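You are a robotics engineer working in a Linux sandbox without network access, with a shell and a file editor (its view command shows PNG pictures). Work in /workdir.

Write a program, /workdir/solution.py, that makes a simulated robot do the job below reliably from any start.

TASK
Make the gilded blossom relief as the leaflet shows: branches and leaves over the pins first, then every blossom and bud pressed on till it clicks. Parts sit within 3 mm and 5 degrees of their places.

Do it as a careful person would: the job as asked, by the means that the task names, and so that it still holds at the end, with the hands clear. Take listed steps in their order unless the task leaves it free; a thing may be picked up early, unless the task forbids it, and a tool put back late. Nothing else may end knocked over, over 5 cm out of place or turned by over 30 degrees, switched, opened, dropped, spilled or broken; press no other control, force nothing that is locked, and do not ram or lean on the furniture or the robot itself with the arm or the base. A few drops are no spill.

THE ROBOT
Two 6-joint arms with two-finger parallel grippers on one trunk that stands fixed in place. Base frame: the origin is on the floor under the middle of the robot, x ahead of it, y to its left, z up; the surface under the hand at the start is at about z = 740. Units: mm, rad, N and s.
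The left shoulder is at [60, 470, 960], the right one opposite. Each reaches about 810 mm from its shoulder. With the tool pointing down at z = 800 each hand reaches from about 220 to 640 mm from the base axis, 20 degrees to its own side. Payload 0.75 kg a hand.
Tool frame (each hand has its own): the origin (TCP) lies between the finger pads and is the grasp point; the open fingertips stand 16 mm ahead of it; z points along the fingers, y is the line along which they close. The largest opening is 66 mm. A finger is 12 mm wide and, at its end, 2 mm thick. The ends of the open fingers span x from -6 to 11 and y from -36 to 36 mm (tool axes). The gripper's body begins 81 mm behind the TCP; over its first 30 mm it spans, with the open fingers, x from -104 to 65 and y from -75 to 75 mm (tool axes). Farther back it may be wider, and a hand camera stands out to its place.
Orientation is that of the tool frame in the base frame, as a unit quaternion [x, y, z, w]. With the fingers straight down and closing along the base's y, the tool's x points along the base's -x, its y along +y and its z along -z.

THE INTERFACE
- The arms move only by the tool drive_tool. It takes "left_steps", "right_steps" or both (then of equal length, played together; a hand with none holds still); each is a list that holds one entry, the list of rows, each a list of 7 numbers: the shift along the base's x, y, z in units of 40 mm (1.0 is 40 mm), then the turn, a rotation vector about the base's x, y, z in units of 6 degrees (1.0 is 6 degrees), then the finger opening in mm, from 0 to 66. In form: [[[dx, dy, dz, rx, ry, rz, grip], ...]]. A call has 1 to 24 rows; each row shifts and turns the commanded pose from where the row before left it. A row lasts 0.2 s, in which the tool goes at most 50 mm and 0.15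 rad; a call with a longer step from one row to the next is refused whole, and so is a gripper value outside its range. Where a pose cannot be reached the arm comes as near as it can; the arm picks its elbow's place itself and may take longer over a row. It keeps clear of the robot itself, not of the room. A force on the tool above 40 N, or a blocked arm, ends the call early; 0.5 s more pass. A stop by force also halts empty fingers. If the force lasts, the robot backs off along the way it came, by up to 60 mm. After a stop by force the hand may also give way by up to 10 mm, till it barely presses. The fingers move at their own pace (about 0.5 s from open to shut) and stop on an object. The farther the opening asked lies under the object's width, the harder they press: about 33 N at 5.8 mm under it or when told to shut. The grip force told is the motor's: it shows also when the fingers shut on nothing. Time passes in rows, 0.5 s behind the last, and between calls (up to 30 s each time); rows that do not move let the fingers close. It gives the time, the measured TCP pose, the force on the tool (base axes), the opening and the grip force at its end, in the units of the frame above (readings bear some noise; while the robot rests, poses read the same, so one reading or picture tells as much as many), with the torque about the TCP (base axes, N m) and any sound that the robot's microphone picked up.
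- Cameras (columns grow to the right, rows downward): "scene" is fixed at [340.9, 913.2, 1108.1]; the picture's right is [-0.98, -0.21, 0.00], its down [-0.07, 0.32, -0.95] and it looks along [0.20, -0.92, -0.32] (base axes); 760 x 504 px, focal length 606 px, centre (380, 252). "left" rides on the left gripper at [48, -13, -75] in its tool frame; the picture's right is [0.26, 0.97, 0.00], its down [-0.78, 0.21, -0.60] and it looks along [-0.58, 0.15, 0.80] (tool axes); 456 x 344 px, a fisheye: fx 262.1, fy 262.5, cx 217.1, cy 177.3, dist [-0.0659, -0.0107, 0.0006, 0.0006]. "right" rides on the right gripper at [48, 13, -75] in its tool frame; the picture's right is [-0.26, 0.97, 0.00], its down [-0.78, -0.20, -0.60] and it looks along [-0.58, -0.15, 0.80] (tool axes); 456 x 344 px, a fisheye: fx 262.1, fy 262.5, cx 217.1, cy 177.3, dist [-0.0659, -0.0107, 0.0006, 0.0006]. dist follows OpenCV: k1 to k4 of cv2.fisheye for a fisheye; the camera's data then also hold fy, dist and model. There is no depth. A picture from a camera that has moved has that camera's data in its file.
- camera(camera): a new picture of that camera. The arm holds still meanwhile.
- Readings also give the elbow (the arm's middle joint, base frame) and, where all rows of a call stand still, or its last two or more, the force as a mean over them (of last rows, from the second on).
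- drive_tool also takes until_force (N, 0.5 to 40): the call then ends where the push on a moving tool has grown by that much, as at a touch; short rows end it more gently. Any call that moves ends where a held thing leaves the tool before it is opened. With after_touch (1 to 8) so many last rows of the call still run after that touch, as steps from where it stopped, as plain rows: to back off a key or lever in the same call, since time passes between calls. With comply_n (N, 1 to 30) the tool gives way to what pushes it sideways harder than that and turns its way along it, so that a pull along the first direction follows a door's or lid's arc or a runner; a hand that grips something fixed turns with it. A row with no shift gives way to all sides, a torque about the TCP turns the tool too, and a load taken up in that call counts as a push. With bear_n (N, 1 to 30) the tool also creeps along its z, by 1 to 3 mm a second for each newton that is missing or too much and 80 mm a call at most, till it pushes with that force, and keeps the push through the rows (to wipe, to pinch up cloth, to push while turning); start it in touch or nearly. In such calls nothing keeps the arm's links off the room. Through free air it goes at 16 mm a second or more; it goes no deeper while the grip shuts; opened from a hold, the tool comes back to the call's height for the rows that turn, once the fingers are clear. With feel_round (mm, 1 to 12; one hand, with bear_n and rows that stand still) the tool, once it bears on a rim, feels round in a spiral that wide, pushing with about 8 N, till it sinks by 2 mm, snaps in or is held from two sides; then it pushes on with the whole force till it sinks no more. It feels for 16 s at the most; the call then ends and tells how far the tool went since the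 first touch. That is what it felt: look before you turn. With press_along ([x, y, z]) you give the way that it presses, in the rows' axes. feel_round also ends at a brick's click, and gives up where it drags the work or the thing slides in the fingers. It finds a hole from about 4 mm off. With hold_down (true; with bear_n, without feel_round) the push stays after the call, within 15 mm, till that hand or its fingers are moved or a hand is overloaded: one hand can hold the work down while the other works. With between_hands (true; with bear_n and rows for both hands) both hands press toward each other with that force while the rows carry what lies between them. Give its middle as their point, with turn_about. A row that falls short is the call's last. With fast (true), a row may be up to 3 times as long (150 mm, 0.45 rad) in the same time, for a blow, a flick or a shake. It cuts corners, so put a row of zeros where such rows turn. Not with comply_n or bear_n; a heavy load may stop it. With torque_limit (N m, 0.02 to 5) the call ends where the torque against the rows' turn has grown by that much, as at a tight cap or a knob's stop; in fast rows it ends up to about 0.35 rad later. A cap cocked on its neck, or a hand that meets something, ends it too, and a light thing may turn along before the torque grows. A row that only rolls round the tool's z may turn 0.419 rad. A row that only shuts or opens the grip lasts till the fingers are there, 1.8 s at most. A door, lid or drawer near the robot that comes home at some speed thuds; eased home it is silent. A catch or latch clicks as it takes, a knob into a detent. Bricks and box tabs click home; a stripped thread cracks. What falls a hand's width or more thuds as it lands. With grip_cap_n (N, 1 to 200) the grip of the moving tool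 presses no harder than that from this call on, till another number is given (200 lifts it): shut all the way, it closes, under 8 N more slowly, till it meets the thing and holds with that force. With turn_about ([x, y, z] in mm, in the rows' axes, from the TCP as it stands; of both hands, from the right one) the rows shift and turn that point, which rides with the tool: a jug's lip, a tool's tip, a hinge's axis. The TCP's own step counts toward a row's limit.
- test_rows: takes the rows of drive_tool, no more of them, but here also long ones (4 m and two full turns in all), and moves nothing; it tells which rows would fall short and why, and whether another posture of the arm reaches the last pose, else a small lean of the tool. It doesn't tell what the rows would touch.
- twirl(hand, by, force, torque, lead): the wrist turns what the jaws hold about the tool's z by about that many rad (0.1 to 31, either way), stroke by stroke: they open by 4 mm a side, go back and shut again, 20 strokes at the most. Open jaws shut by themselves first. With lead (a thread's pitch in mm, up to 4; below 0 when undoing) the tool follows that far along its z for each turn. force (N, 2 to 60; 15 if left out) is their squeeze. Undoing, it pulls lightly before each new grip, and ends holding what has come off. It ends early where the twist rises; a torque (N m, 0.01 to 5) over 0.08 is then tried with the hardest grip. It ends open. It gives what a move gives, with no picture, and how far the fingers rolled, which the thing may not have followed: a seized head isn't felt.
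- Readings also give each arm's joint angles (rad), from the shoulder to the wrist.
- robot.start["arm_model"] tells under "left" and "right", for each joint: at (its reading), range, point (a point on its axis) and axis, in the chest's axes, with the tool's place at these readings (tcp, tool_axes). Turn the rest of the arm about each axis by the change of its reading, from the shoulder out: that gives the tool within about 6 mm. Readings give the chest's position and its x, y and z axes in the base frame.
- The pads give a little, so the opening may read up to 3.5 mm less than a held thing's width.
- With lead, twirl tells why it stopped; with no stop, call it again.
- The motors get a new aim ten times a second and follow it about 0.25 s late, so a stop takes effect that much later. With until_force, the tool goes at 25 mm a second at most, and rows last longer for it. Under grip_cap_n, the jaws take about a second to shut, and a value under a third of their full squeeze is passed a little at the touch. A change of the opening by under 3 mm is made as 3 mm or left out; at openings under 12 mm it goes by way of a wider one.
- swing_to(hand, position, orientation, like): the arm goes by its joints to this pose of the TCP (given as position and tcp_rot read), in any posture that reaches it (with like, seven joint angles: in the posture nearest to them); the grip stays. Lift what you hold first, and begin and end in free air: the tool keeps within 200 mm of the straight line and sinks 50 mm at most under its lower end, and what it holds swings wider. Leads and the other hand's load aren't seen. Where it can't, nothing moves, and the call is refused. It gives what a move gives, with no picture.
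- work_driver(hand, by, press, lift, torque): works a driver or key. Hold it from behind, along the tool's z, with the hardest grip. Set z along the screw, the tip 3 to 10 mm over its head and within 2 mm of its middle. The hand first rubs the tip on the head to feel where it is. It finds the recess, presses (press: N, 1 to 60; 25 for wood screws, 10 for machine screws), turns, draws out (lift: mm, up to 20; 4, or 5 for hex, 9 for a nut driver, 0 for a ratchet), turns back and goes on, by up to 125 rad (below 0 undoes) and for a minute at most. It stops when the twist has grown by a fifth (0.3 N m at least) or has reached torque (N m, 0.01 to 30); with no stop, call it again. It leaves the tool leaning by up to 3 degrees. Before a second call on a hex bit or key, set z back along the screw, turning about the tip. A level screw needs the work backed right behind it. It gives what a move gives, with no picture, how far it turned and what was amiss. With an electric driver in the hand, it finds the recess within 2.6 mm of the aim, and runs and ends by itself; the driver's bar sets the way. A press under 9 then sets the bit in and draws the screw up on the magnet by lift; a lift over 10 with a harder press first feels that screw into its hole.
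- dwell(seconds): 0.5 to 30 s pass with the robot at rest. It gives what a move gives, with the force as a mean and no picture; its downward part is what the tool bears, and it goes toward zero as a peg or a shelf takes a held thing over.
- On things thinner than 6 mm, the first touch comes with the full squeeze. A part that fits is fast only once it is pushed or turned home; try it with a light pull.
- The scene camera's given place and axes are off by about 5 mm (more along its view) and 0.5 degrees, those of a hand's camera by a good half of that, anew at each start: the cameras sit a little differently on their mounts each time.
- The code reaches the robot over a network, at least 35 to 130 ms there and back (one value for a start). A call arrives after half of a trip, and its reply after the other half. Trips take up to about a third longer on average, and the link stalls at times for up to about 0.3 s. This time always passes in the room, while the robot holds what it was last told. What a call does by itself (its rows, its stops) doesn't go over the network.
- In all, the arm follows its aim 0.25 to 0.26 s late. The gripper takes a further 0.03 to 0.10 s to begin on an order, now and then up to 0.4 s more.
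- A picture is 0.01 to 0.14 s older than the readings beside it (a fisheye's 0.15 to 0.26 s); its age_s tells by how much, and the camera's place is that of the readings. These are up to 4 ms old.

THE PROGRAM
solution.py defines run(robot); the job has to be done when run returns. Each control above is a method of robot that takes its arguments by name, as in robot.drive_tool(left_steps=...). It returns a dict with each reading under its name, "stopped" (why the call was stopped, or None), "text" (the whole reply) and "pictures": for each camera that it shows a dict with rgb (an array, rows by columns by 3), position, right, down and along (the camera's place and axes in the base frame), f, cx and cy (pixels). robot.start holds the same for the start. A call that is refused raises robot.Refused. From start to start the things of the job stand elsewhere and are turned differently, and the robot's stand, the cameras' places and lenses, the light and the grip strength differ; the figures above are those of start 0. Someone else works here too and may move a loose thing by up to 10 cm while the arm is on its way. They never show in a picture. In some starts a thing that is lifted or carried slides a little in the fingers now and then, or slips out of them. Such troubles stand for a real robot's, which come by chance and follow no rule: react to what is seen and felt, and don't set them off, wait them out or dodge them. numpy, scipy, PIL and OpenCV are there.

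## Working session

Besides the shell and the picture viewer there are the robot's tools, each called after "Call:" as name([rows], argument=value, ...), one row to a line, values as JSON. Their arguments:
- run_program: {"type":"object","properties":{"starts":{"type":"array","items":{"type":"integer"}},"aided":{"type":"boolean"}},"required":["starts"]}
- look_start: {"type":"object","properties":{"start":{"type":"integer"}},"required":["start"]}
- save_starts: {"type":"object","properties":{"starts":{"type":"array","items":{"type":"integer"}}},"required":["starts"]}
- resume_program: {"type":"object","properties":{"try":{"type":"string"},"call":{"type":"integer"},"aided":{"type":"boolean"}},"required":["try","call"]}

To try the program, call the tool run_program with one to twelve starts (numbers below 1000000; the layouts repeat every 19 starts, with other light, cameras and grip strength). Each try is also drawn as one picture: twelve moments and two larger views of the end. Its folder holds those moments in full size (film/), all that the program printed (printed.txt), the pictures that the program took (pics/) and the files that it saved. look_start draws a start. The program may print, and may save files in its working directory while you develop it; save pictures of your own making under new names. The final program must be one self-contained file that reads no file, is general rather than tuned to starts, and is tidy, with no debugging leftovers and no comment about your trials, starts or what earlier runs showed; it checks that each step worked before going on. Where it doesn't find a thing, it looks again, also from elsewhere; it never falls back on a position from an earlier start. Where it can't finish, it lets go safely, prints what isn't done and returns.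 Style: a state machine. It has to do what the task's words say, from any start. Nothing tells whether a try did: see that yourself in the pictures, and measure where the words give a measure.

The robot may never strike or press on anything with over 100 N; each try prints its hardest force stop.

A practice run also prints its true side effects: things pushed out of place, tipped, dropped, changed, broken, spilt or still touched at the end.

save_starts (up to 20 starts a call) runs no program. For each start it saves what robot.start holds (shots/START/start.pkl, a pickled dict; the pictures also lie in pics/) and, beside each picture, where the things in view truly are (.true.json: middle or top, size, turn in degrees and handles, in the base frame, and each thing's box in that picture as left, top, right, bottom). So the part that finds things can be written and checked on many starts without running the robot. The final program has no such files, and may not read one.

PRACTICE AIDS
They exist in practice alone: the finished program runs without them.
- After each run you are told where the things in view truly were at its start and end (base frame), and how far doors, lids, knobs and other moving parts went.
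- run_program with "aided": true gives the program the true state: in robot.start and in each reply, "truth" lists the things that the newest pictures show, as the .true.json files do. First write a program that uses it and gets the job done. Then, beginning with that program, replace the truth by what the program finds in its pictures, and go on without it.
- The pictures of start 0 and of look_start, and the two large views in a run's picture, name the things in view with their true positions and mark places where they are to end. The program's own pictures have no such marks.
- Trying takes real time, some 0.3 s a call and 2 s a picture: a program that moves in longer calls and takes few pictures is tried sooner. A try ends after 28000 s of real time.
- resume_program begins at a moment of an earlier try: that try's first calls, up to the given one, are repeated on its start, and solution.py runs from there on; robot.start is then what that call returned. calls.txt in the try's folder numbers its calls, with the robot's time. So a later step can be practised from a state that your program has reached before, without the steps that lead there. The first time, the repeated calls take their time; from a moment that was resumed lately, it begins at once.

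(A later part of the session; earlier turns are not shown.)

View /workdir/dev/a.png

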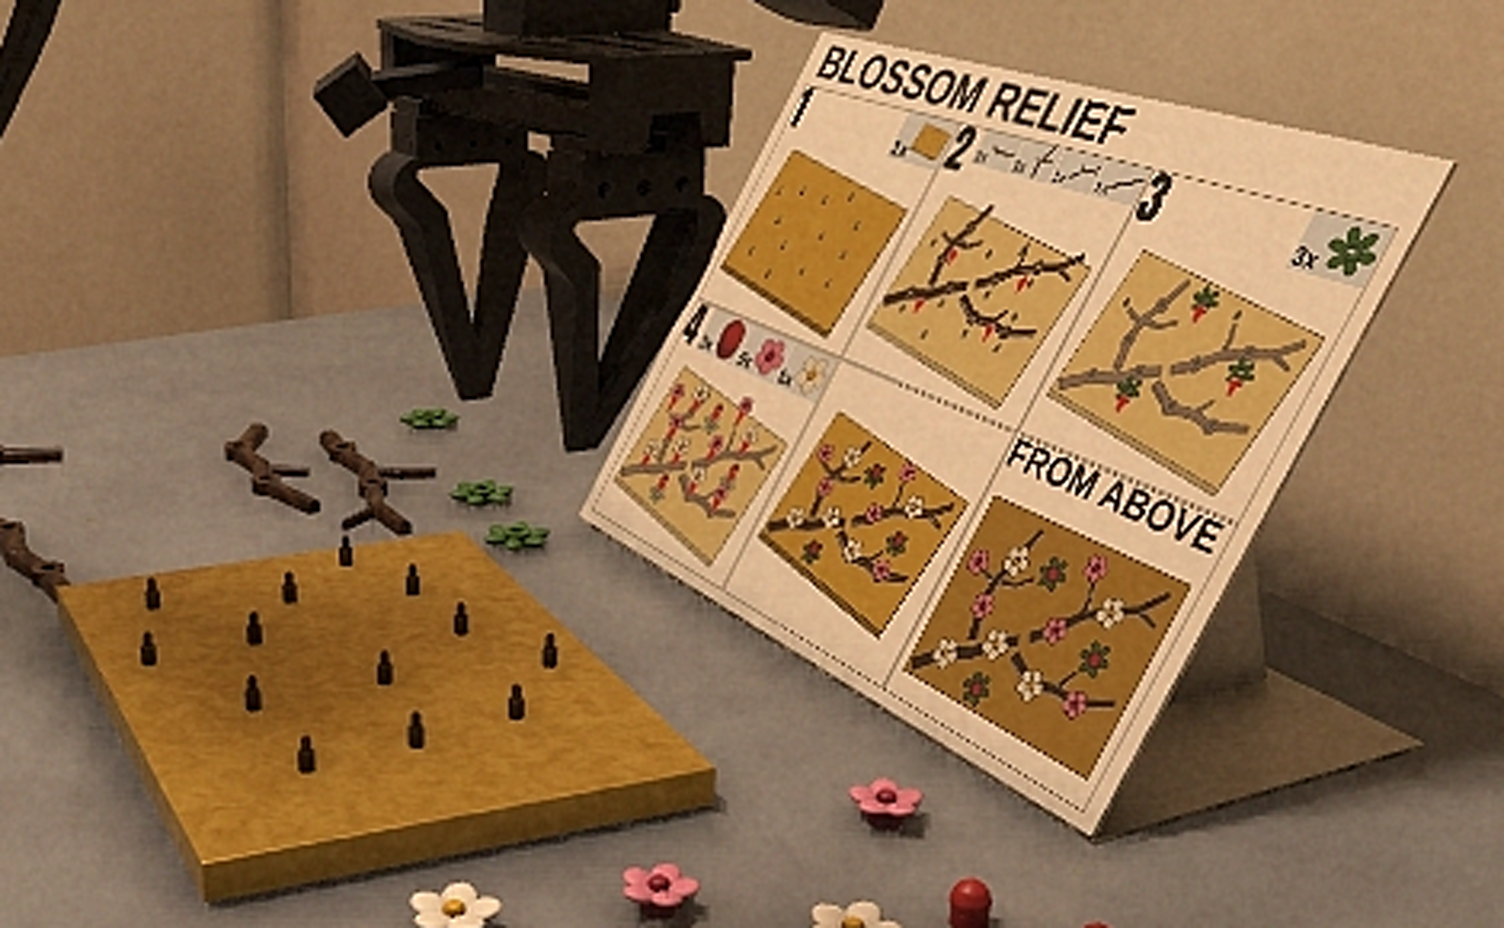

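View /workdir/dev/b.png

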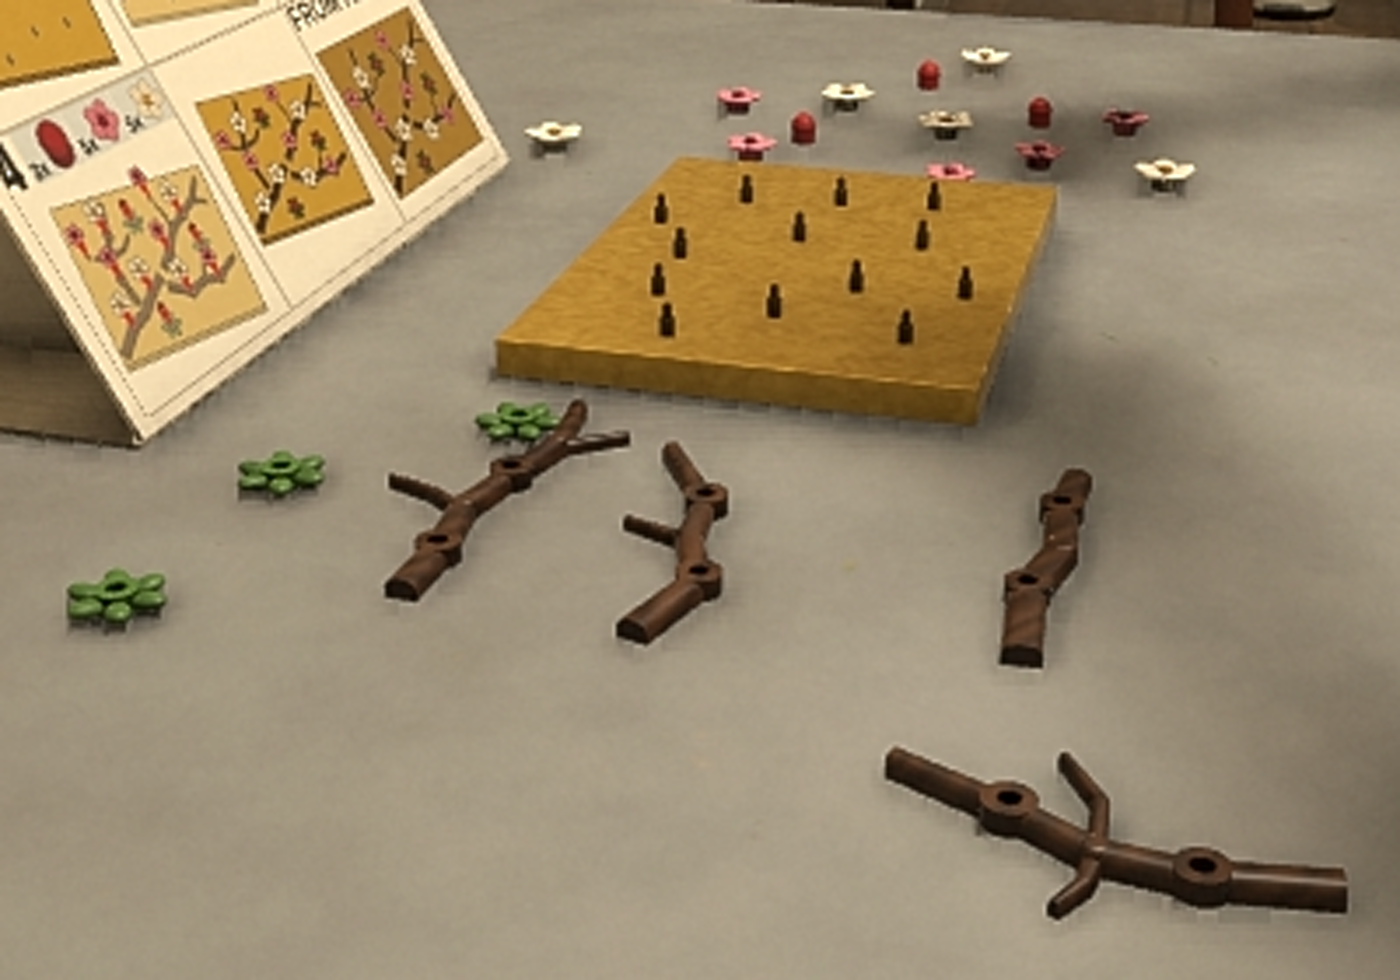

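```bash
cd /workdir; cat > dev/leaf.py <<'E'
import cv2,numpy as np
ref=cv2.imread('shots/4/pics/000_scene.png')
q=np.float32([[230+822/3.2,80+33/3.2],[230+1456/3.2,80+162/3.2],[230+1093/3.2,80+835/3.2],[230+580/3.2,80+518/3.2]])
W,H=840,594
dst=np.float32([[0,0],[W,0],[W,H],[0,H]])
R=cv2.warpPerspective(ref,cv2.getPerspectiveTransform(q,dst),(W,H),flags=cv2.INTER_CUBIC)
cv2.imwrite('dev/ref.png',R)
sift=cv2.SIFT_create()
def up(i): return cv2.resize(i,None,fx=2,fy=2,interpolation=cv2.INTER_CUBIC)
m=np.zeros(up(ref).shape[:2],np.uint8); cv2.fillConvexPoly(m,(q*2).astype(int),255)
k0,d0=sift.detectAndCompute(up(ref),m)
outs=[]
for i in range(19):
    im=cv2.imread(f'shots/{i}/pics/000_scene.png')
    if i==0: 
        Hq=cv2.getPerspectiveTransform(np.float32([[86,120],[232,96],[305,226],[199,306]]),dst)
    else:
        k,d=sift.detectAndCompute(up(im),None)
        ms=[a for a,b in cv2.BFMatcher().knnMatch(d0,d,k=2) if a.distance<.8*b.distance]
        Hh,inl=cv2.findHomography(np.float32([k[a.trainIdx].pt for a in ms])/2,np.float32([k0[a.queryIdx].pt for a in ms])/2,cv2.RANSAC,1.5)
        print(i,inl.sum())
        Hq=cv2.getPerspectiveTransform(q,dst)@Hh
    r=cv2.warpPerspective(im,Hq,(W,H),flags=cv2.INTER_CUBIC)
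    cv2.imwrite(f'dev/leaflet{i}.png',r)
    outs.append(r[340:580,540:830])
outs.append(outs[0]*0)
cv2.imwrite('dev/a.png',np.vstack([np.hstack(outs[j*5:j*5+5]) for j in range(4)]))
E
python3 dev/leaf.py
```

```text
1 242
2 464
3 355
4 3038
5 527
6 350
7 491
8 315
9 627
10 239
11 428
12 484
13 356
14 577
15 564
16 408
17 166
18 380
```

View /workdir/dev/a.png

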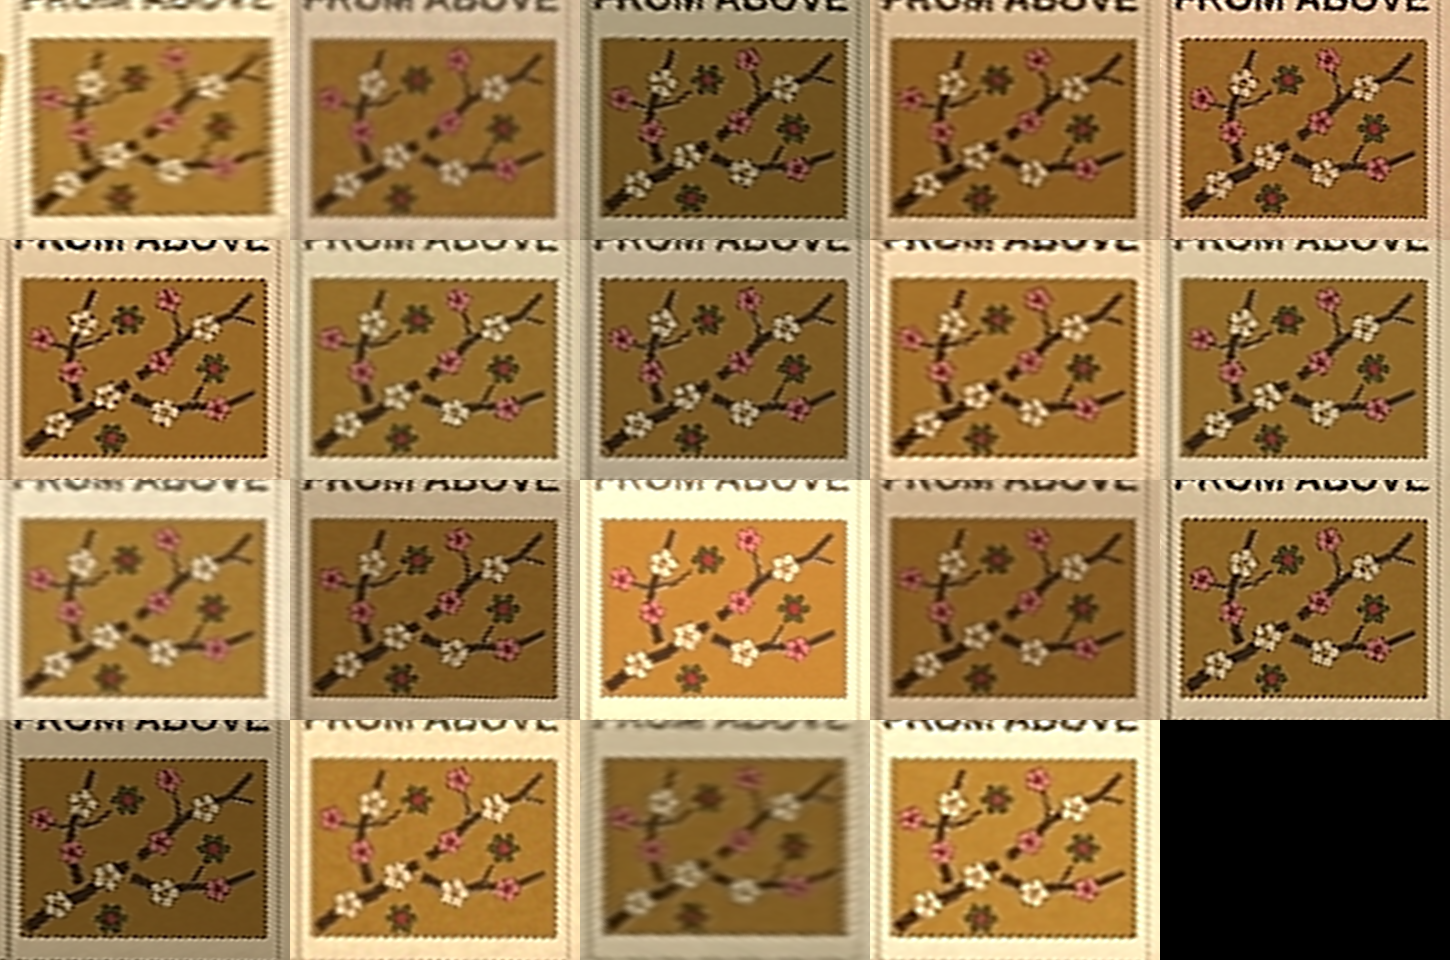

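```bash
cd /workdir; cat > dev/leaf2.py <<'E'
import cv2,numpy as np
ref=cv2.imread('dev/leaflet4.png').astype(np.float32)
acc=0;n=0
for i in [2,4,5,6,7,9,11,12,14,15,16,18]:
    im=cv2.imread(f'dev/leaflet{i}.png').astype(np.float32)
    Hm=np.eye(3,dtype=np.float32)
    m=np.zeros(im.shape[:2],np.uint8); m[300:580,300:830]=255
    cc,Hm=cv2.findTransformECC(ref.mean(2),im.mean(2),Hm,cv2.MOTION_HOMOGRAPHY,(3,100,1e-6),m,1)
    S=np.diag([.5,.5,1])
    w=cv2.warpPerspective(im,Hm@S,(1680,1188),flags=cv2.INTER_CUBIC|cv2.WARP_INVERSE_MAP)
    w*=220/np.percentile(w[600:1100,600:1600].reshape(-1,3),85,axis=0)
    acc=acc+w;n+=1
a=acc/n
a=a+1.2*(a-cv2.GaussianBlur(a,(0,0),4))
cv2.imwrite('dev/a.png',a)
cv2.imwrite('dev/b.png',cv2.resize(a[740:1140,1100:1640],None,fx=2.5,fy=2.5,interpolation=cv2.INTER_CUBIC))
E
python3 dev/leaf2.py
```

```text
[ WARN:0@13.776] global loadsave.cpp:1063 imwrite_ Unsupported depth image for selected encoder is fallbacked to CV_8U.
```

View /workdir/dev/a.png

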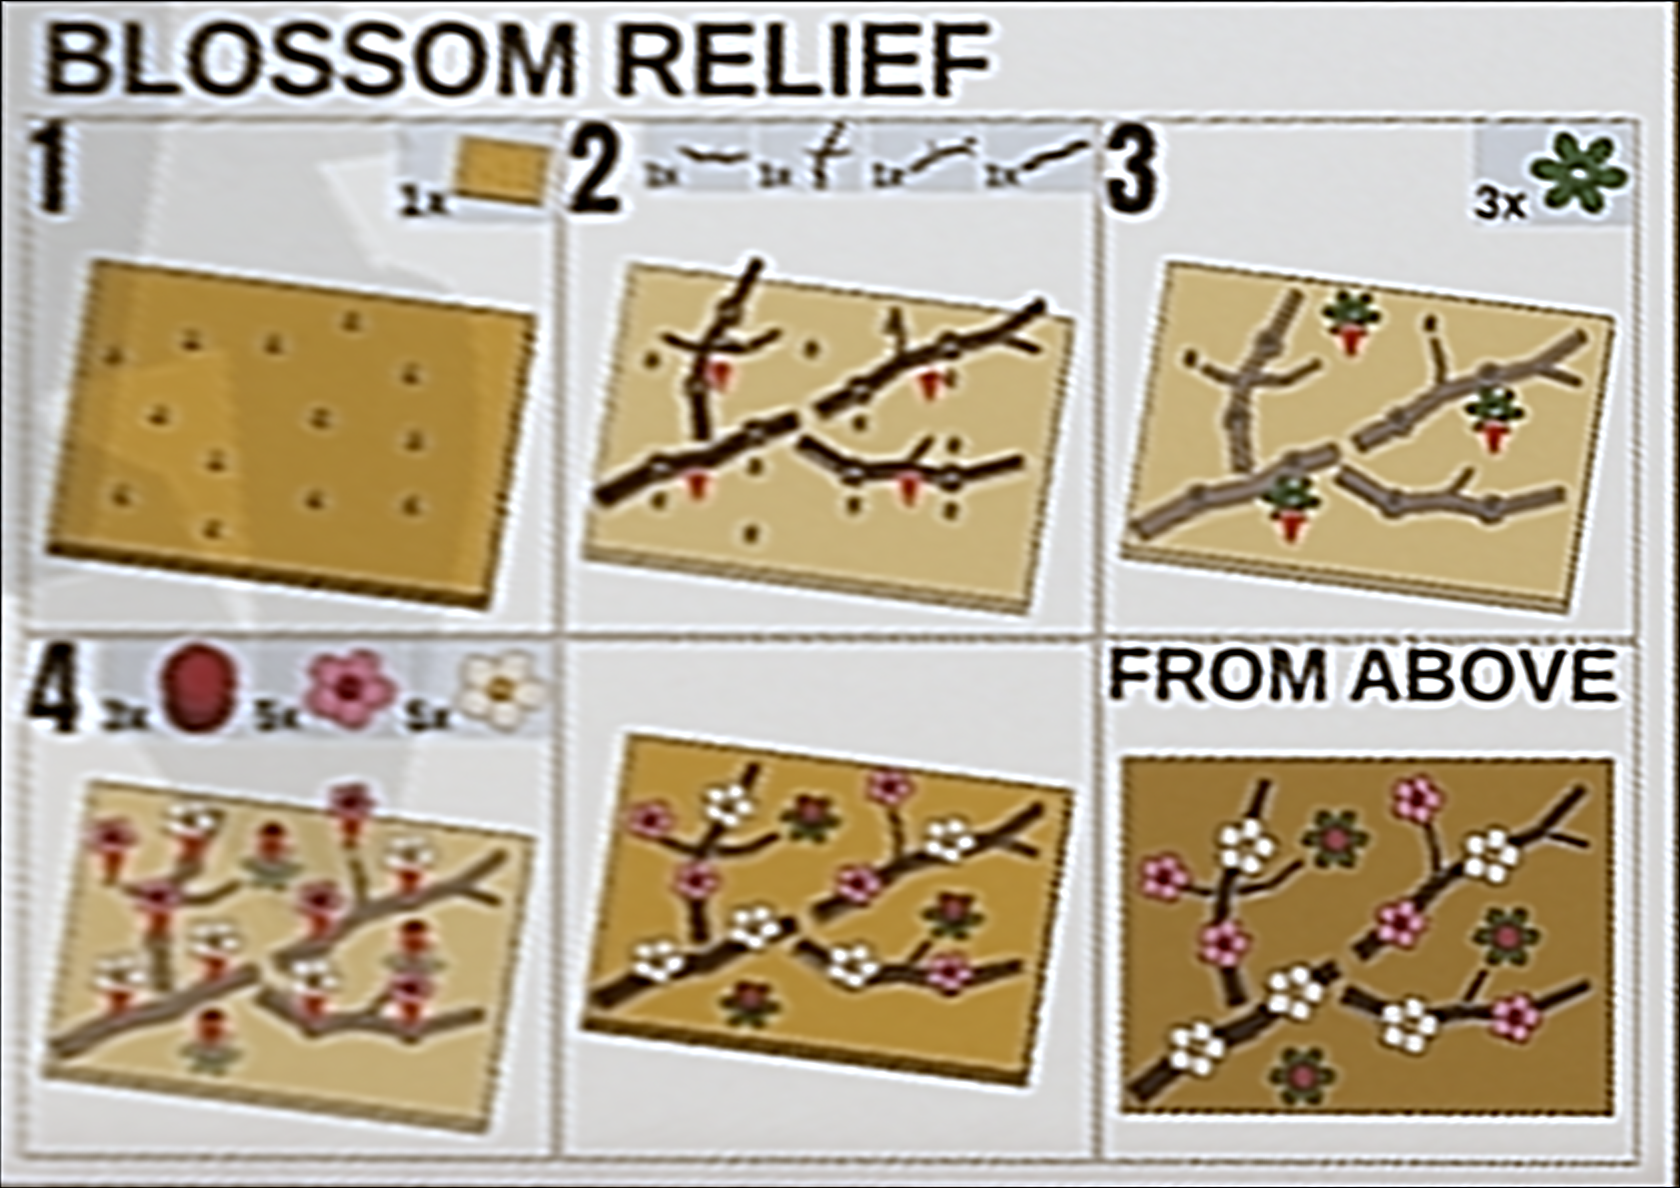

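View /workdir/dev/b.png

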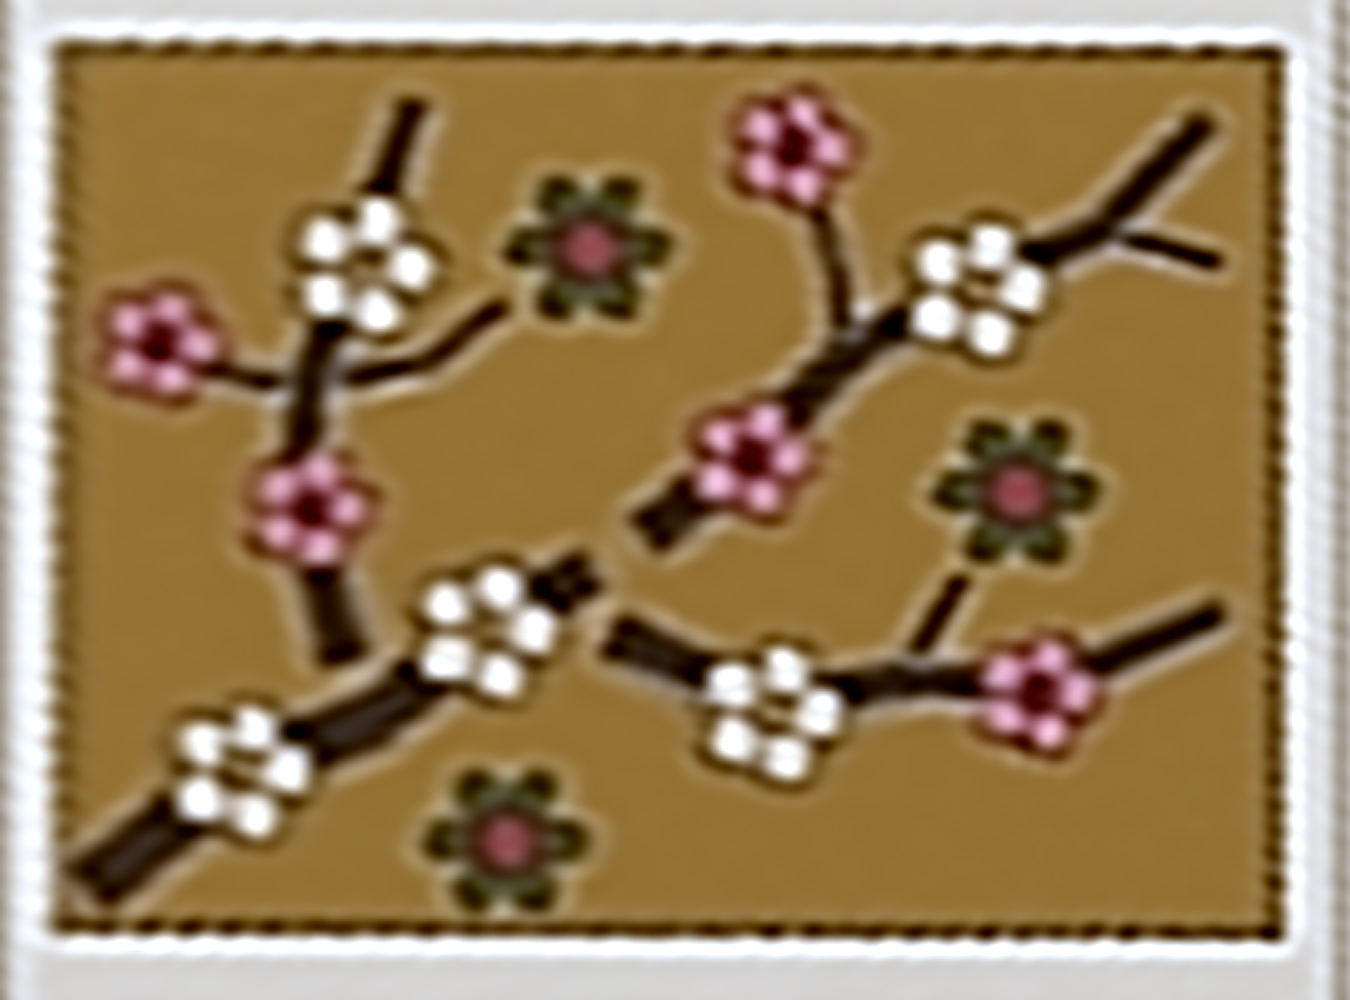

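```bash
cd /workdir; cat > solution.py <<'E'
import numpy as np, pickle, os, time, sys
from scipy.spatial.transform import Rotation as Rot
LOG=[]
def run(robot):
    print([a for a in dir(robot) if not a.startswith('_')], os.getcwd(), os.listdir('.'), os.path.exists('/workdir/dev'))
    st=dict(robot.start)
    print(st.keys())
    print(st.get('truth'))
    def rec(tag,r):
        st.update(r); LOG.append((tag,r)); return r
    def pose(h): return np.array(st[h+'_position']),Rot.from_quat(st[h+'_tcp_rot'])
    def step(h,d,rv=(0,0,0),grip=66,n=None,hold=0,**k):
        d=np.array(d,float);rv=np.array(rv,float)
        n=n or max(1,int(np.ceil(max(np.linalg.norm(d)/30,np.linalg.norm(rv)/.12))))
        rows=[list(d/n/40)+list(np.degrees(rv)/n/6)+[grip]]*n+[[0]*6+[grip]]*hold
        t=time.time()
        r=rec(('step',h,d,rv),robot.drive_tool(**{h+'_steps':[[[float(x) for x in r] for r in rows]]},**k))
        print(h,np.round(d,2),np.round(rv,3),'->',r[h+'_position'],r[h+'_tcp_rot'],r[h+'_wrist_force'],r['clock'],r['stopped'],list(r.get('pictures',{})),round(time.time()-t,2))
        return r
    def goto(h,p,yaw=0,it=2,grip=66):
        R=Rot.from_euler('z',yaw,degrees=True)*Rot.from_quat([0,1,0,0])
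        for i in range(it):
            p0,R0=pose(h)
            step(h,np.array(p)-p0,(R*R0.inv()).as_rotvec(),grip)
    def pic(h):
        t=time.time(); r=rec(('pic',h),robot.camera(camera=h)); print('pic',r['clock'],round(time.time()-t,2)); return r
    goto('left',[450,0,950])
    print(st['text'])
    r=pic('left'); print(r['text']); print(r.keys())
    goto('left',[520,-60,880]); pic('left')
    goto('left',[520,-60,820]); pic('left')
    for ax in range(3):
        for s in [.5]*8+[-.5]*12:
            d=np.zeros(3); d[ax]=s
            step('left',d)
    goto('left',[520,-60,820],grip=30); pic('left')
    goto('left',[520,-60,820],grip=0); pic('left')
    goto('left',[520,-60,850]); 
    goto('left',[387,198,850]); pic('left')
    goto('left',[387,198,800]); pic('left')
    goto('right',[442,-322,850]); pic('right')
    goto('right',[442,-322,790]); pic('right')
    pic('scene')
    pickle.dump(LOG,open('log.pkl','wb'))
E
```

```text
(no output)
```

Call:
run_program(starts=[0], aided=true)

```text
start 0: the program crashed; ended at 3 s after 3 calls; force stops 0; side effects: none; picture: runs/003_start0/film.png
truly, at the start (base frame, mm): gilded panel middle [536.0, -75.0, 758.0], turned -91.0 degrees; thick branch middle [387.0, 198.0, 744.0], turned -126.0 degrees; long branch middle [606.0, 191.0, 744.0], turned -132.0 degrees; forked branch middle [356.0, 370.0, 744.0], turned -98.0 degrees; bent branch middle [528.0, 211.0, 744.0], turned -83.0 degrees; leaf rosette middle [620.0, 125.0, 744.0], turned -111.0 degrees; leaf rosette middle [696.0, 197.0, 744.0], turned -66.0 degrees; leaf rosette middle [710.0, 306.0, 744.0], turned 0.0 degrees; white blossom middle [366.0, -298.0, 747.0], turned -85.0 degrees; white blossom middle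 [505.0, -373.0, 747.0], turned -57.0 degrees; white blossom middle [579.0, -425.0, 747.0], turned -44.0 degrees; white blossom middle [502.0, -548.0, 747.0], turned -11.0 degrees; white blossom middle [736.0, -284.0, 747.0], turned 12.0 degrees; pink blossom middle [442.0, -322.0, 747.0], turned 53.0 degrees; pink blossom middle [395.0, -411.0, 747.0], turned 94.0 degrees; pink blossom middle [614.0, -294.0, 747.0], turned 122.0 degrees
truly, at the end (base frame, mm): gilded panel middle [536.0, -75.0, 758.0], turned -91.0 degrees; thick branch middle [387.0, 198.0, 744.0], turned -126.0 degrees; long branch middle [606.0, 191.0, 744.0], turned -132.0 degrees; forked branch middle [356.0, 370.0, 744.0], turned -98.0 degrees; bent branch middle [528.0, 211.0, 744.0], turned -83.0 degrees; leaf rosette middle [620.0, 125.0, 744.0], turned -111.0 degrees; leaf rosette middle [696.0, 197.0, 744.0], turned -66.0 degrees; leaf rosette middle [710.0, 306.0, 744.0], turned 0.0 degrees; white blossom middle [366.0, -298.0, 747.0], turned -85.0 degrees; white blossom middle [505.0, -373.0, 747.0], turned -57.0 degrees; white blossom middle [579.0, -425.0, 747.0], turned -44.0 degrees; white blossom middle [502.0, -548.0, 747.0], turned -11.0 degrees; white blossom middle [736.0, -284.0, 747.0], turned 12.0 degrees; pink blossom middle [442.0, -322.0, 747.0], turned 53.0 degrees; pink blossom middle [395.0, -411.0, 747.0], turned 94.0 degrees; pink blossom middle [614.0, -294.0, 747.0], turned 122.0 degrees
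0, 'foot_top_z': [740.0, 754.0]}, {'name': 'white blossom', 'centre': [502.0, -548.0, 747.0], 'size': [33.0, 34.0, 14.0], 'yaw': -11.0, 'tilt': 0, 'foot_top_z': [740.0, 754.0]}, {'name': 'white blossom', 'centre': [736.0, -284.0, 747.0], 'size': [33.0, 34.0, 14.0], 'yaw': 12.0, 'tilt': 0, 'foot_top_z': [740.0, 754.0]}, {'name': 'pink blossom', 'centre': [442.0, -322.0, 747.0], 'size': [29.0, 29.0, 14.0], 'yaw': 53.0, 'tilt': 0, 'foot_top_z': [740.0, 754.0]}, {'name': 'pink blossom', 'centre': [395.0, -411.0, 747.0], 'size': [29.0, 29.0, 14.0], 'yaw': 94.0, 'tilt': 0, 'foot_top_z': [740.0, 754.0]}, {'name': 'pink blossom', 'centre': [614.0, -294.0, 747.0], 'size': [29.0, 29.0, 14.0], 'yaw': 122.0, 'tilt': 0, 'foot_top_z': [740.0, 754.0]}]
left [ 164.6  -40.5 -122. ] [-0.016 -0.01   0.004] -> [385.5, 18.4, 996.5] [0.0, 1.0, 0.002, -0.002] [-0.1, 0.8, 0.9] 1.6 None [] 0.83
left [ 64.5 -18.4 -46.5] [-0.004 -0.004  0.   ] -> [385.7, 18.1, 996.4] [0.0, 1.0, 0.001, -0.002] [-2.5, 1.6, -0.3] 2.4 None [] 0.42
clock: 2.4
left_position: [385.7, 18.1, 996.4]
left_tcp_rot: [0.0, 1.0, 0.001, -0.002]
left_wrist_force: [-2.5, 1.6, -0.3]
left_ft_torque: [0.08, 0.02, -0.01]
left_width: 65.9
left_grip_force: 0.1
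left_joint angles: [0.946, 0.953, 0.0, 0.241, 0.002, 1.953, 0.946]
left_elbow: [222.6, 244.1, 1085.1]
left hand out of reach, approached as far as the arm can: row 1 (row 1: the arm is stretched; short by 25.0 mm and 0.0 rad)
right_position: [329.9, -306.4, 984.2]
right_tcp_rot: [-0.001, 1.0, -0.003, -0.006]
right_wrist_force: [0.9, 1.1, 0.8]
right_ft_torque: [-0.1, 0.1, -0.01]
right_width: 65.9
right_grip_force: 0.0
right_joint angles: [0.543, -0.099, 0.0, 1.943, 0.002, 1.312, 0.539]
right_elbow: [84.9, -454.9, 1263.9]
left joints allow a turn about the tool's z of: [3.84, -2.094]
chest position: [0.1, -0.1, 960.0]
chest axes: [[1.0, 0.0, 0.0], [0.0, 1.0, 0.0], [0.0, 0.0, 1.0]]
Traceback (most recent call last):
  File "solution.py", line 29, in run
    r=pic('left'); print(r['text']); print(r.keys())
  File "solution.py", line 26, in pic
    t=time.time(); r=rec(('pic',h),robot.camera(camera=h)); print('pic',r['clock'],round(time.time()-t,2)); return r
                                                                        ~^^^^^^^^^
KeyError: 'clock'
```

```bash
cd /workdir; head -c 900 runs/003_start0/printed.txt; echo; ls runs/003_start0 runs/003_start0/*/; cat runs/003_start0/calls.txt; cat > dev/geo.py <<'E'
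import cv2,numpy as np,json
def back(c,px,z):
    d=np.array(c['along'])+(px[0]-c['cx'])/c['f']*np.array(c['right'])+(px[1]-c['cy'])/c['f']*np.array(c['down'])
    p=np.array(c['position']); return p+d*(z-p[2])/d[2]
outs=[]
for i in [0,1,2,4,11,14]:
    c=json.load(open(f'shots/{i}/pics/000_scene.json')); im=cv2.imread(f'shots/{i}/pics/000_scene.png')
    X,Y=np.meshgrid(np.arange(1100,100,-2.),np.arange(700,-700,-2.),indexing='ij')
    P=np.stack([X,Y,X*0+740],-1)-c['position']
    z=P@c['along']; u=P@c['right']/z*c['f']+c['cx']; v=P@c['down']/z*c['f']+c['cy']
    o=cv2.remap(im,u.astype('f4'),v.astype('f4'),cv2.INTER_LINEAR)
    for x in range(200,1100,100): cv2.line(o,(0,(1100-x)//2),(12,(1100-x)//2),(0,255,0)); cv2.putText(o,str(x),(14,(1100-x)//2+4),0,.4,(0,255,0))
    for s in (470,-470):
        for r in (595,680,740): cv2.circle(o,((700-s)//2,(1100-60)//2),r//2,(255,255,0))
    outs.append(o)
cv2.imwrite('dev/a.png',np.vstack([np.hstack(outs[j*2:j*2+2]) for j in range(3)]))
E
python3 dev/geo.py
```

```text
['Refused', 'start'] /workdir/runs/003_start0 ['.link', 'solution.py', 'printed.txt', 'pics'] True
dict_keys(['stopped', 'text', 'clock', 'left_position', 'left_tcp_rot', 'left_wrist_force', 'left_ft_torque', 'left_width', 'left_grip_force', 'left_joint angles', 'left_elbow', 'right_position', 'right_tcp_rot', 'right_wrist_force', 'right_ft_torque', 'right_width', 'right_grip_force', 'right_joint angles', 'right_elbow', 'chest position', 'chest axes', 'truth', 'pictures', 'arm_model'])
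[{'name': 'gilded panel', 'centre': [536.0, -75.0, 758.0], 'size': [300.0, 220.0, 36.0], 'yaw': -91.0, 'tilt': 0, 'foot_top_z': [740.0, 776.0]}, {'name': 'thick branch', 'centre': [387.0, 198.0, 744.0], 'size': [132.0, 91.0, 9.0], 'yaw': -126.0, 'tilt': 0, 'foot_top_z': [740.0, 749.0]}, {'name': 'long branch', 'centre': [606.0, 191.0, 744.0], 'size': [145.0, 112.0, 9.0], 'yaw': -132.0, 'tilt': 0, 'foot_top
runs/003_start0:
calls.txt
film
film.png
pics
printed.txt
solution.py

runs/003_start0/film/:
00_0s.png
01_0s.png
02_0s.png
03_0s.png
04_0s.png
05_0s.png
06_3s.png
07_3s.png
08_3s.png
09_3s.png
10_3s.png
11_3s.png

runs/003_start0/pics/:
000_left.json
000_left.png
000_right.json
000_right.png
000_scene.json
000_scene.png
003_left.json
003_left.png
1 1.6 s drive_tool
2 2.4 s drive_tool
3 2.5 s camera
```

View /workdir/dev/a.png

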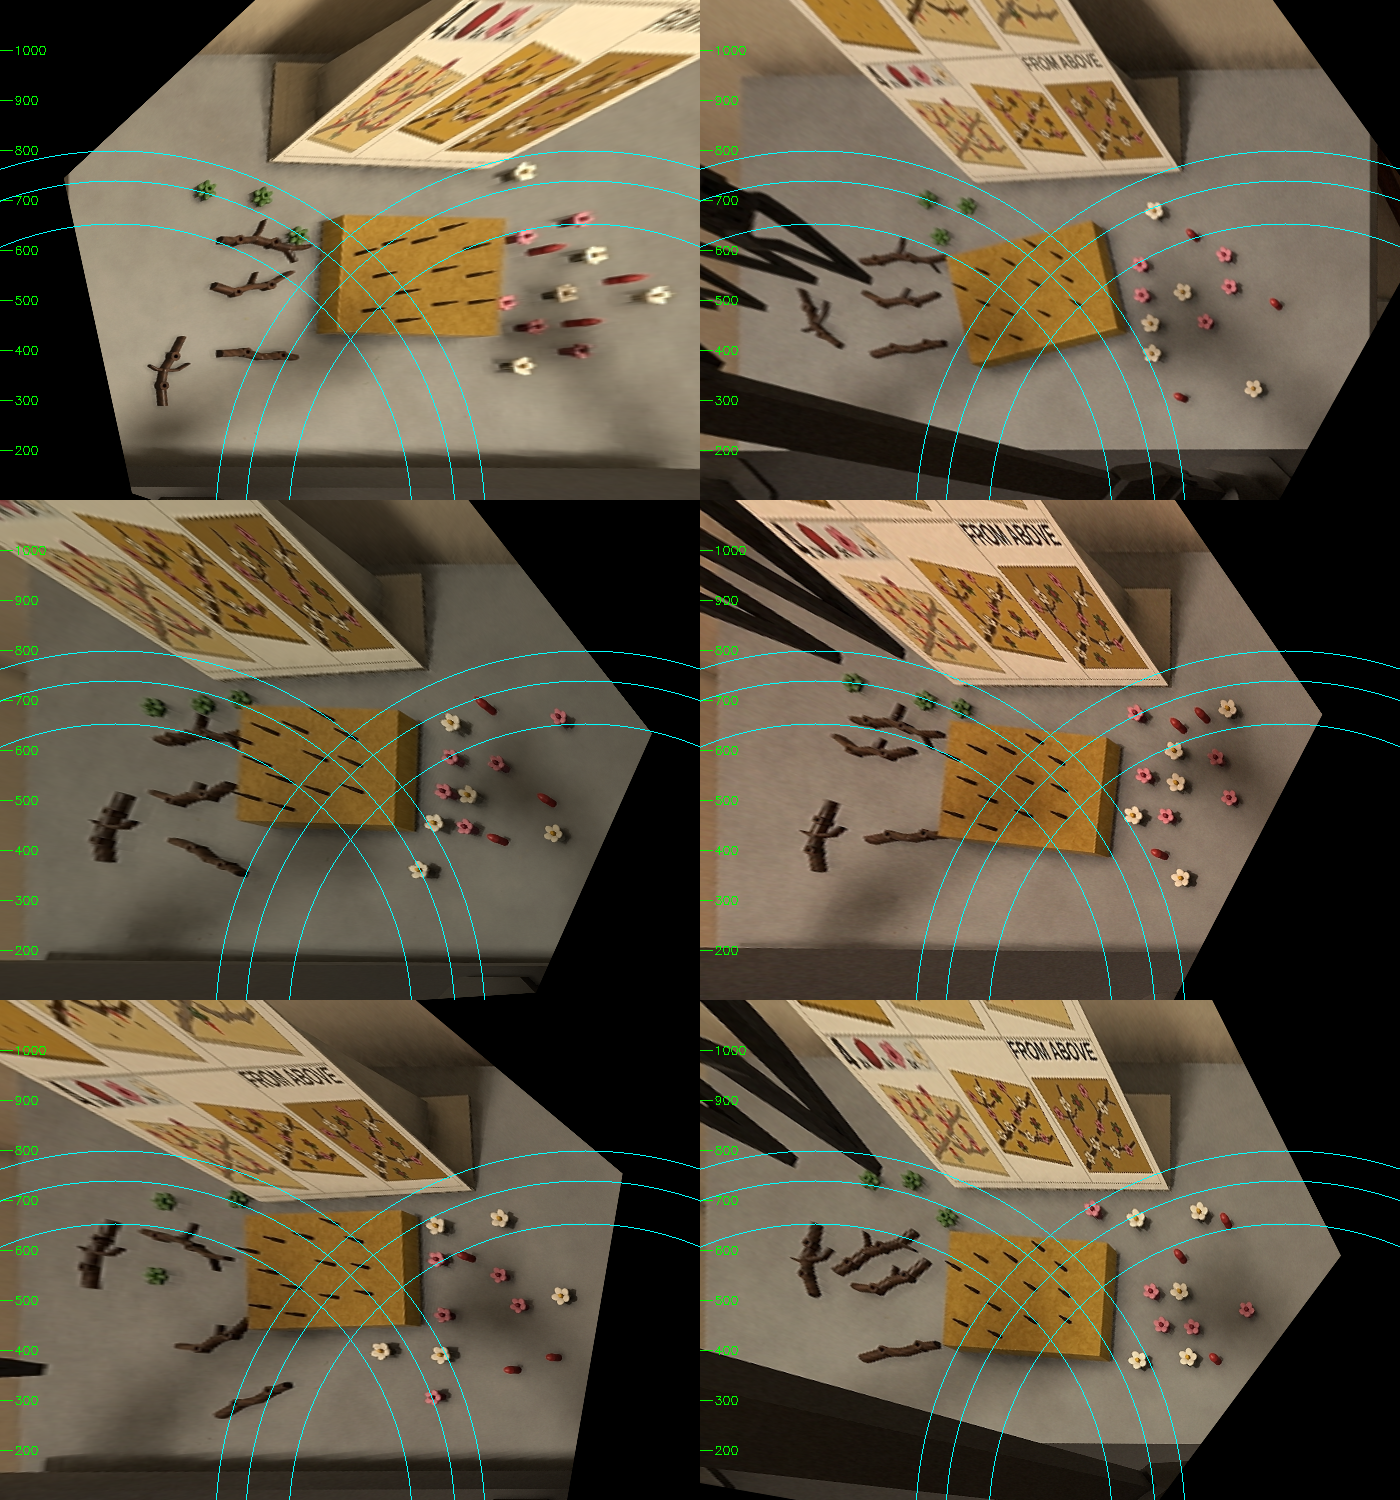

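```bash
cd /workdir; cat > dev/xlib.py <<'E'
import numpy as np, pickle, os, time, sys
from scipy.spatial.transform import Rotation as Rot
np.set_printoptions(precision=2,suppress=True,linewidth=160)
SH={'left':np.array([60,470,960.]),'right':np.array([60,-470,960.])}
def ori(head,tilt): return Rot.from_euler('z',head,degrees=True)*Rot.from_euler('y',-tilt,degrees=True)*Rot.from_quat([0,1,0,0])
def radial(h,p): return np.degrees(np.arctan2(p[1]-SH[h][1],p[0]-SH[h][0]))
class X:
    def __init__(s,robot):
        s.robot=robot; s.st=dict(robot.start); s.log=[]; s.grip={h:s.st[h+'_width'] for h in SH}; s.n=0
    def pose(s,h): return np.array(s.st[h+'_position']),Rot.from_quat(s.st[h+'_tcp_rot'])
    def rows(s,h,rows,quiet=False,**k):
        r=s.robot.drive_tool(**{h+'_steps':[[[float(x) for x in r] for r in rows]]},**k); s.n+=1
        s.st.update(r); s.log.append(('move',h,rows,r))
        extra=[l for l in r['text'].split('\n') if not l.startswith(('clock','left_','right_','chest','left joints','right joints'))]
        t=np.sum(rows,0)
        if not quiet: print(s.n,h[0],t[:3]*40,t[3:6]*6,'->',r[h+'_position'],r[h+'_tcp_rot'],'F',r[h+'_wrist_force'],'w',r[h+'_width'],r[h+'_grip_force'],r['clock'],r['stopped'] or '',extra or '')
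        return r
    def step(s,h,d,rv=(0,0,0),grip=None,n=None,hold=0,**k):
        if grip is not None: s.grip[h]=grip
        d=np.array(d,float);rv=np.array(rv,float)
        n=n or max(1,int(np.ceil(max(np.linalg.norm(d)/30,np.linalg.norm(rv)/.12))))
        rows=[list(d/n/40)+list(np.degrees(rv)/n/6)+[s.grip[h]]]*n+[[0]*6+[s.grip[h]]]*hold
        return s.rows(h,rows,**k)
    def goto(s,h,p,head=None,tilt=0,it=2,grip=None,R=None,**k):
        if R is None: R=ori(radial(h,p) if head is None else head,tilt)
        for i in range(it):
            p0,R0=s.pose(h)
            r=s.step(h,np.array(p)-p0,(R*R0.inv()).as_rotvec(),grip,**k)
        return r
    def pic(s,h):
        r=s.robot.camera(camera=h); s.n+=1; s.log.append(('pic',h,{k:v for k,v in s.st.items() if k not in('pictures','truth')},r)); print(s.n,'pic',h); return r
    def save(s): pickle.dump(s.log,open('log.pkl','wb'))
E
cat > solution.py <<'E'
import sys; sys.path.insert(0,'/workdir/dev')
from xlib import *
def run(robot):
    x=X(robot)
    try:
        h='right'
        x.goto(h,[450,-170,920],tilt=0); r=x.pic(h); print(r.keys(),r['text'])
        x.goto(h,[450,-170,850],tilt=0); x.pic(h)
        x.goto(h,[480,-130,800],tilt=0); x.pic(h)
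        x.goto(h,[480,-130,800],tilt=25); x.pic(h)
        for ax in range(3):
            for s in [.5]*8+[-.5]*12:
                d=np.zeros(3); d[ax]=s
                x.step(h,d)
        x.goto(h,[480,-130,800],tilt=25,grip=30); x.pic(h)
        x.goto(h,[480,-130,800],tilt=25,grip=0); x.pic(h)
        x.goto(h,[480,-130,850],tilt=25,grip=66); 
        x.goto(h,[442,-322,850]); x.pic(h)
        x.goto(h,[442,-322,785]); x.pic(h)
        x.goto(h,[442,-322,785],tilt=25); x.pic(h)
        h='left'
        x.goto(h,[387,198,850]); x.pic(h)
        x.goto(h,[387,198,790]); x.pic(h)
        x.goto(h,[500,230,870]); x.pic(h)
        x.pic('scene')
    finally: x.save()
E
```

```text
(no output)
```

Call:
run_program(starts=[0])

```text
start 0: the program ran to its end; ended at 80 s after 99 calls; force stops 0; side effects: none; picture: runs/004_start0/film.png
truly, at the start (base frame, mm): gilded panel middle [536.0, -75.0, 758.0], turned -91.0 degrees; thick branch middle [387.0, 198.0, 744.0], turned -126.0 degrees; long branch middle [606.0, 191.0, 744.0], turned -132.0 degrees; forked branch middle [356.0, 370.0, 744.0], turned -98.0 degrees; bent branch middle [528.0, 211.0, 744.0], turned -83.0 degrees; leaf rosette middle [620.0, 125.0, 744.0], turned -111.0 degrees; leaf rosette middle [696.0, 197.0, 744.0], turned -66.0 degrees; leaf rosette middle [710.0, 306.0, 744.0], turned 0.0 degrees; white blossom middle [366.0, -298.0, 747.0], turned -85.0 degrees; white blossom middle [505.0, -373.0, 747.0], turned -57.0 degrees; white blossom middle [579.0, -425.0, 747.0], turned -44.0 degrees; white blossom middle [502.0, -548.0, 747.0], turned -11.0 degrees; white blossom middle [736.0, -284.0, 747.0], turned 12.0 degrees; pink blossom middle [442.0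, -322.0, 747.0], turned 53.0 degrees; pink blossom middle [395.0, -411.0, 747.0], turned 94.0 degrees; pink blossom middle [614.0, -294.0, 747.0], turned 122.0 degrees
truly, at the end (base frame, mm): gilded panel middle [536.0, -75.0, 758.0], turned -91.0 degrees; thick branch middle [387.0, 198.0, 744.0], turned -126.0 degrees; long branch middle [606.0, 191.0, 744.0], turned -132.0 degrees; forked branch middle [356.0, 370.0, 744.0], turned -98.0 degrees; bent branch middle [528.0, 211.0, 744.0], turned -83.0 degrees; leaf rosette middle [620.0, 125.0, 744.0], turned -111.0 degrees; leaf rosette middle [696.0, 197.0, 744.0], turned -66.0 degrees; leaf rosette middle [710.0, 306.0, 744.0], turned 0.0 degrees; white blossom middle [366.0, -298.0, 747.0], turned -85.0 degrees; white blossom middle [505.0, -373.0, 747.0], turned -57.0 degrees; white blossom middle [579.0, -425.0, 747.0], turned -44.0 degrees; white blossom middle [502.0, -548.0, 747.0], turned -11.0 degrees; white blossom middle [736.0, -284.0, 747.0], turned 12.0 degrees; pink blossom middle [442.0, -322.0, 747.0], turned 53.0 degrees; pink blossom middle [395.0, -411.0, 747.0], turned 94.0 degrees; pink blossom middle [614.0, -294.0, 747.0], turned 122.0 degrees
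, -129.3, 804.1] [-0.327, 0.919, 0.076, 0.208] F [-6.5, -4.3, 1.4] w 30.0 0.0 58.9  
74 r [ 1.5 -0.7 -4.1] [-0.53  0.32 -0.23] -> [480.0, -130.2, 799.9] [-0.325, 0.921, 0.072, 0.204] F [-5.1, -4.4, 0.1] w 30.0 0.1 59.7  
75 pic right
76 r [0.  0.2 0.1] [ 0.01 -0.02  0.12] -> [480.3, -130.3, 799.6] [-0.325, 0.921, 0.071, 0.204] F [-4.2, -4.1, 0.6] w 0.0 26.0 60.8  
77 r [-0.3  0.3  0.4] [0.12 0.02 0.14] -> [480.4, -130.2, 799.8] [-0.325, 0.921, 0.071, 0.204] F [-5.5, -4.4, 1.4] w 0.0 26.0 61.6  
78 pic right
79 r [-0.4  0.2 50.2] [0.12 0.02 0.14] -> [477.3, -131.7, 834.1] [-0.331, 0.921, 0.07, 0.192] F [-0.4, 1.1, -4.2] w 65.9 0.1 62.8  
80 r [ 2.7  1.7 15.9] [ 0.81 -1.16 -0.57] -> [480.7, -130.6, 849.5] [-0.322, 0.922, 0.073, 0.203] F [0.7, 0.7, -4.1] w 65.9 0.1 63.6  
81 r [ -38.7 -191.4    0.5] [-12.64  21.58 -17.05] -> [448.4, -314.8, 864.2] [-0.184, 0.983, 0.001, 0.012] F [6.7, 3.1, -2.4] w 65.9 0.0 65.6  
82 r [ -6.4  -7.2 -14.2] [-0.37  1.33 -0.03] -> [441.2, -323.0, 855.7] [-0.183, 0.983, -0.001, 0.003] F [3.3, 2.0, 0.4] w 65.9 0.1 66.4  
83 pic right
84 r [  0.8   1.  -70.7] [0.05 0.36 0.09] -> [441.3, -321.5, 789.9] [-0.184, 0.983, 0.003, 0.005] F [1.4, 0.2, 3.2] w 65.9 0.1 67.7  
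85 r [ 0.7 -0.5 -4.9] [-0.44  0.5  -0.03] -> [439.4, -323.6, 781.6] [-0.183, 0.983, -0.001, -0.001] F [-3.0, -1.6, 2.2] w 65.9 0.0 68.5  
86 pic right
87 r [2.6 1.6 3.4] [  9.15 -23.41   0.11] -> [441.8, -322.9, 777.5] [-0.183, 0.961, 0.038, 0.204] F [5.9, 1.9, -3.3] w 65.9 0.0 70.3  
88 r [0.2 0.9 7.5] [ 0.47 -0.94 -0.36] -> [443.2, -322.7, 784.9] [-0.177, 0.96, 0.04, 0.213] F [5.8, 1.4, -4.4] w 65.9 0.1 71.1  
89 pic right
90 l [ 101.7  157.3 -221.6] [ -1.22   0.07 -39.41] -> [386.8, 198.1, 857.0] [0.339, 0.941, -0.011, -0.004] F [0.9, -0.3, 1.8] w 65.9 0.0 73.8  
91 l [ 0.2 -0.1 -7. ] [ 1.03 -0.86 -0.13] -> [386.5, 198.8, 850.6] [0.339, 0.941, -0.002, 0.0] F [1.5, -1.3, 3.3] w 65.9 0.0 74.6  
92 pic left
93 l [  0.5  -0.8 -60.6] [ 0.22 -0.08 -0.13] -> [387.1, 199.2, 790.2] [0.341, 0.94, 0.001, -0.001] F [1.1, 0.3, 1.8] w 65.9 0.1 76.0  
94 l [-0.1 -1.2 -0.2] [-0.15 -0.07  0.12] -> [387.3, 199.2, 788.5] [0.341, 0.94, 0.001, -0.001] F [-0.4, -0.3, 2.0] w 65.9 0.1 76.8  
95 pic left
96 l [112.7  30.8  81.5] [-0.14 -0.08 11.27] -> [495.6, 229.4, 866.3] [0.248, 0.969, 0.001, -0.002] F [-6.1, 3.4, 0.2] w 65.9 0.1 78.6  
97 l [4.4 0.6 3.7] [-0.17 -0.19  0.1 ] -> [499.1, 227.6, 869.2] [0.249, 0.969, 0.001, -0.001] F [-6.4, 4.0, 0.5] w 65.9 0.0 79.4  
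98 pic left
99 pic scene
```

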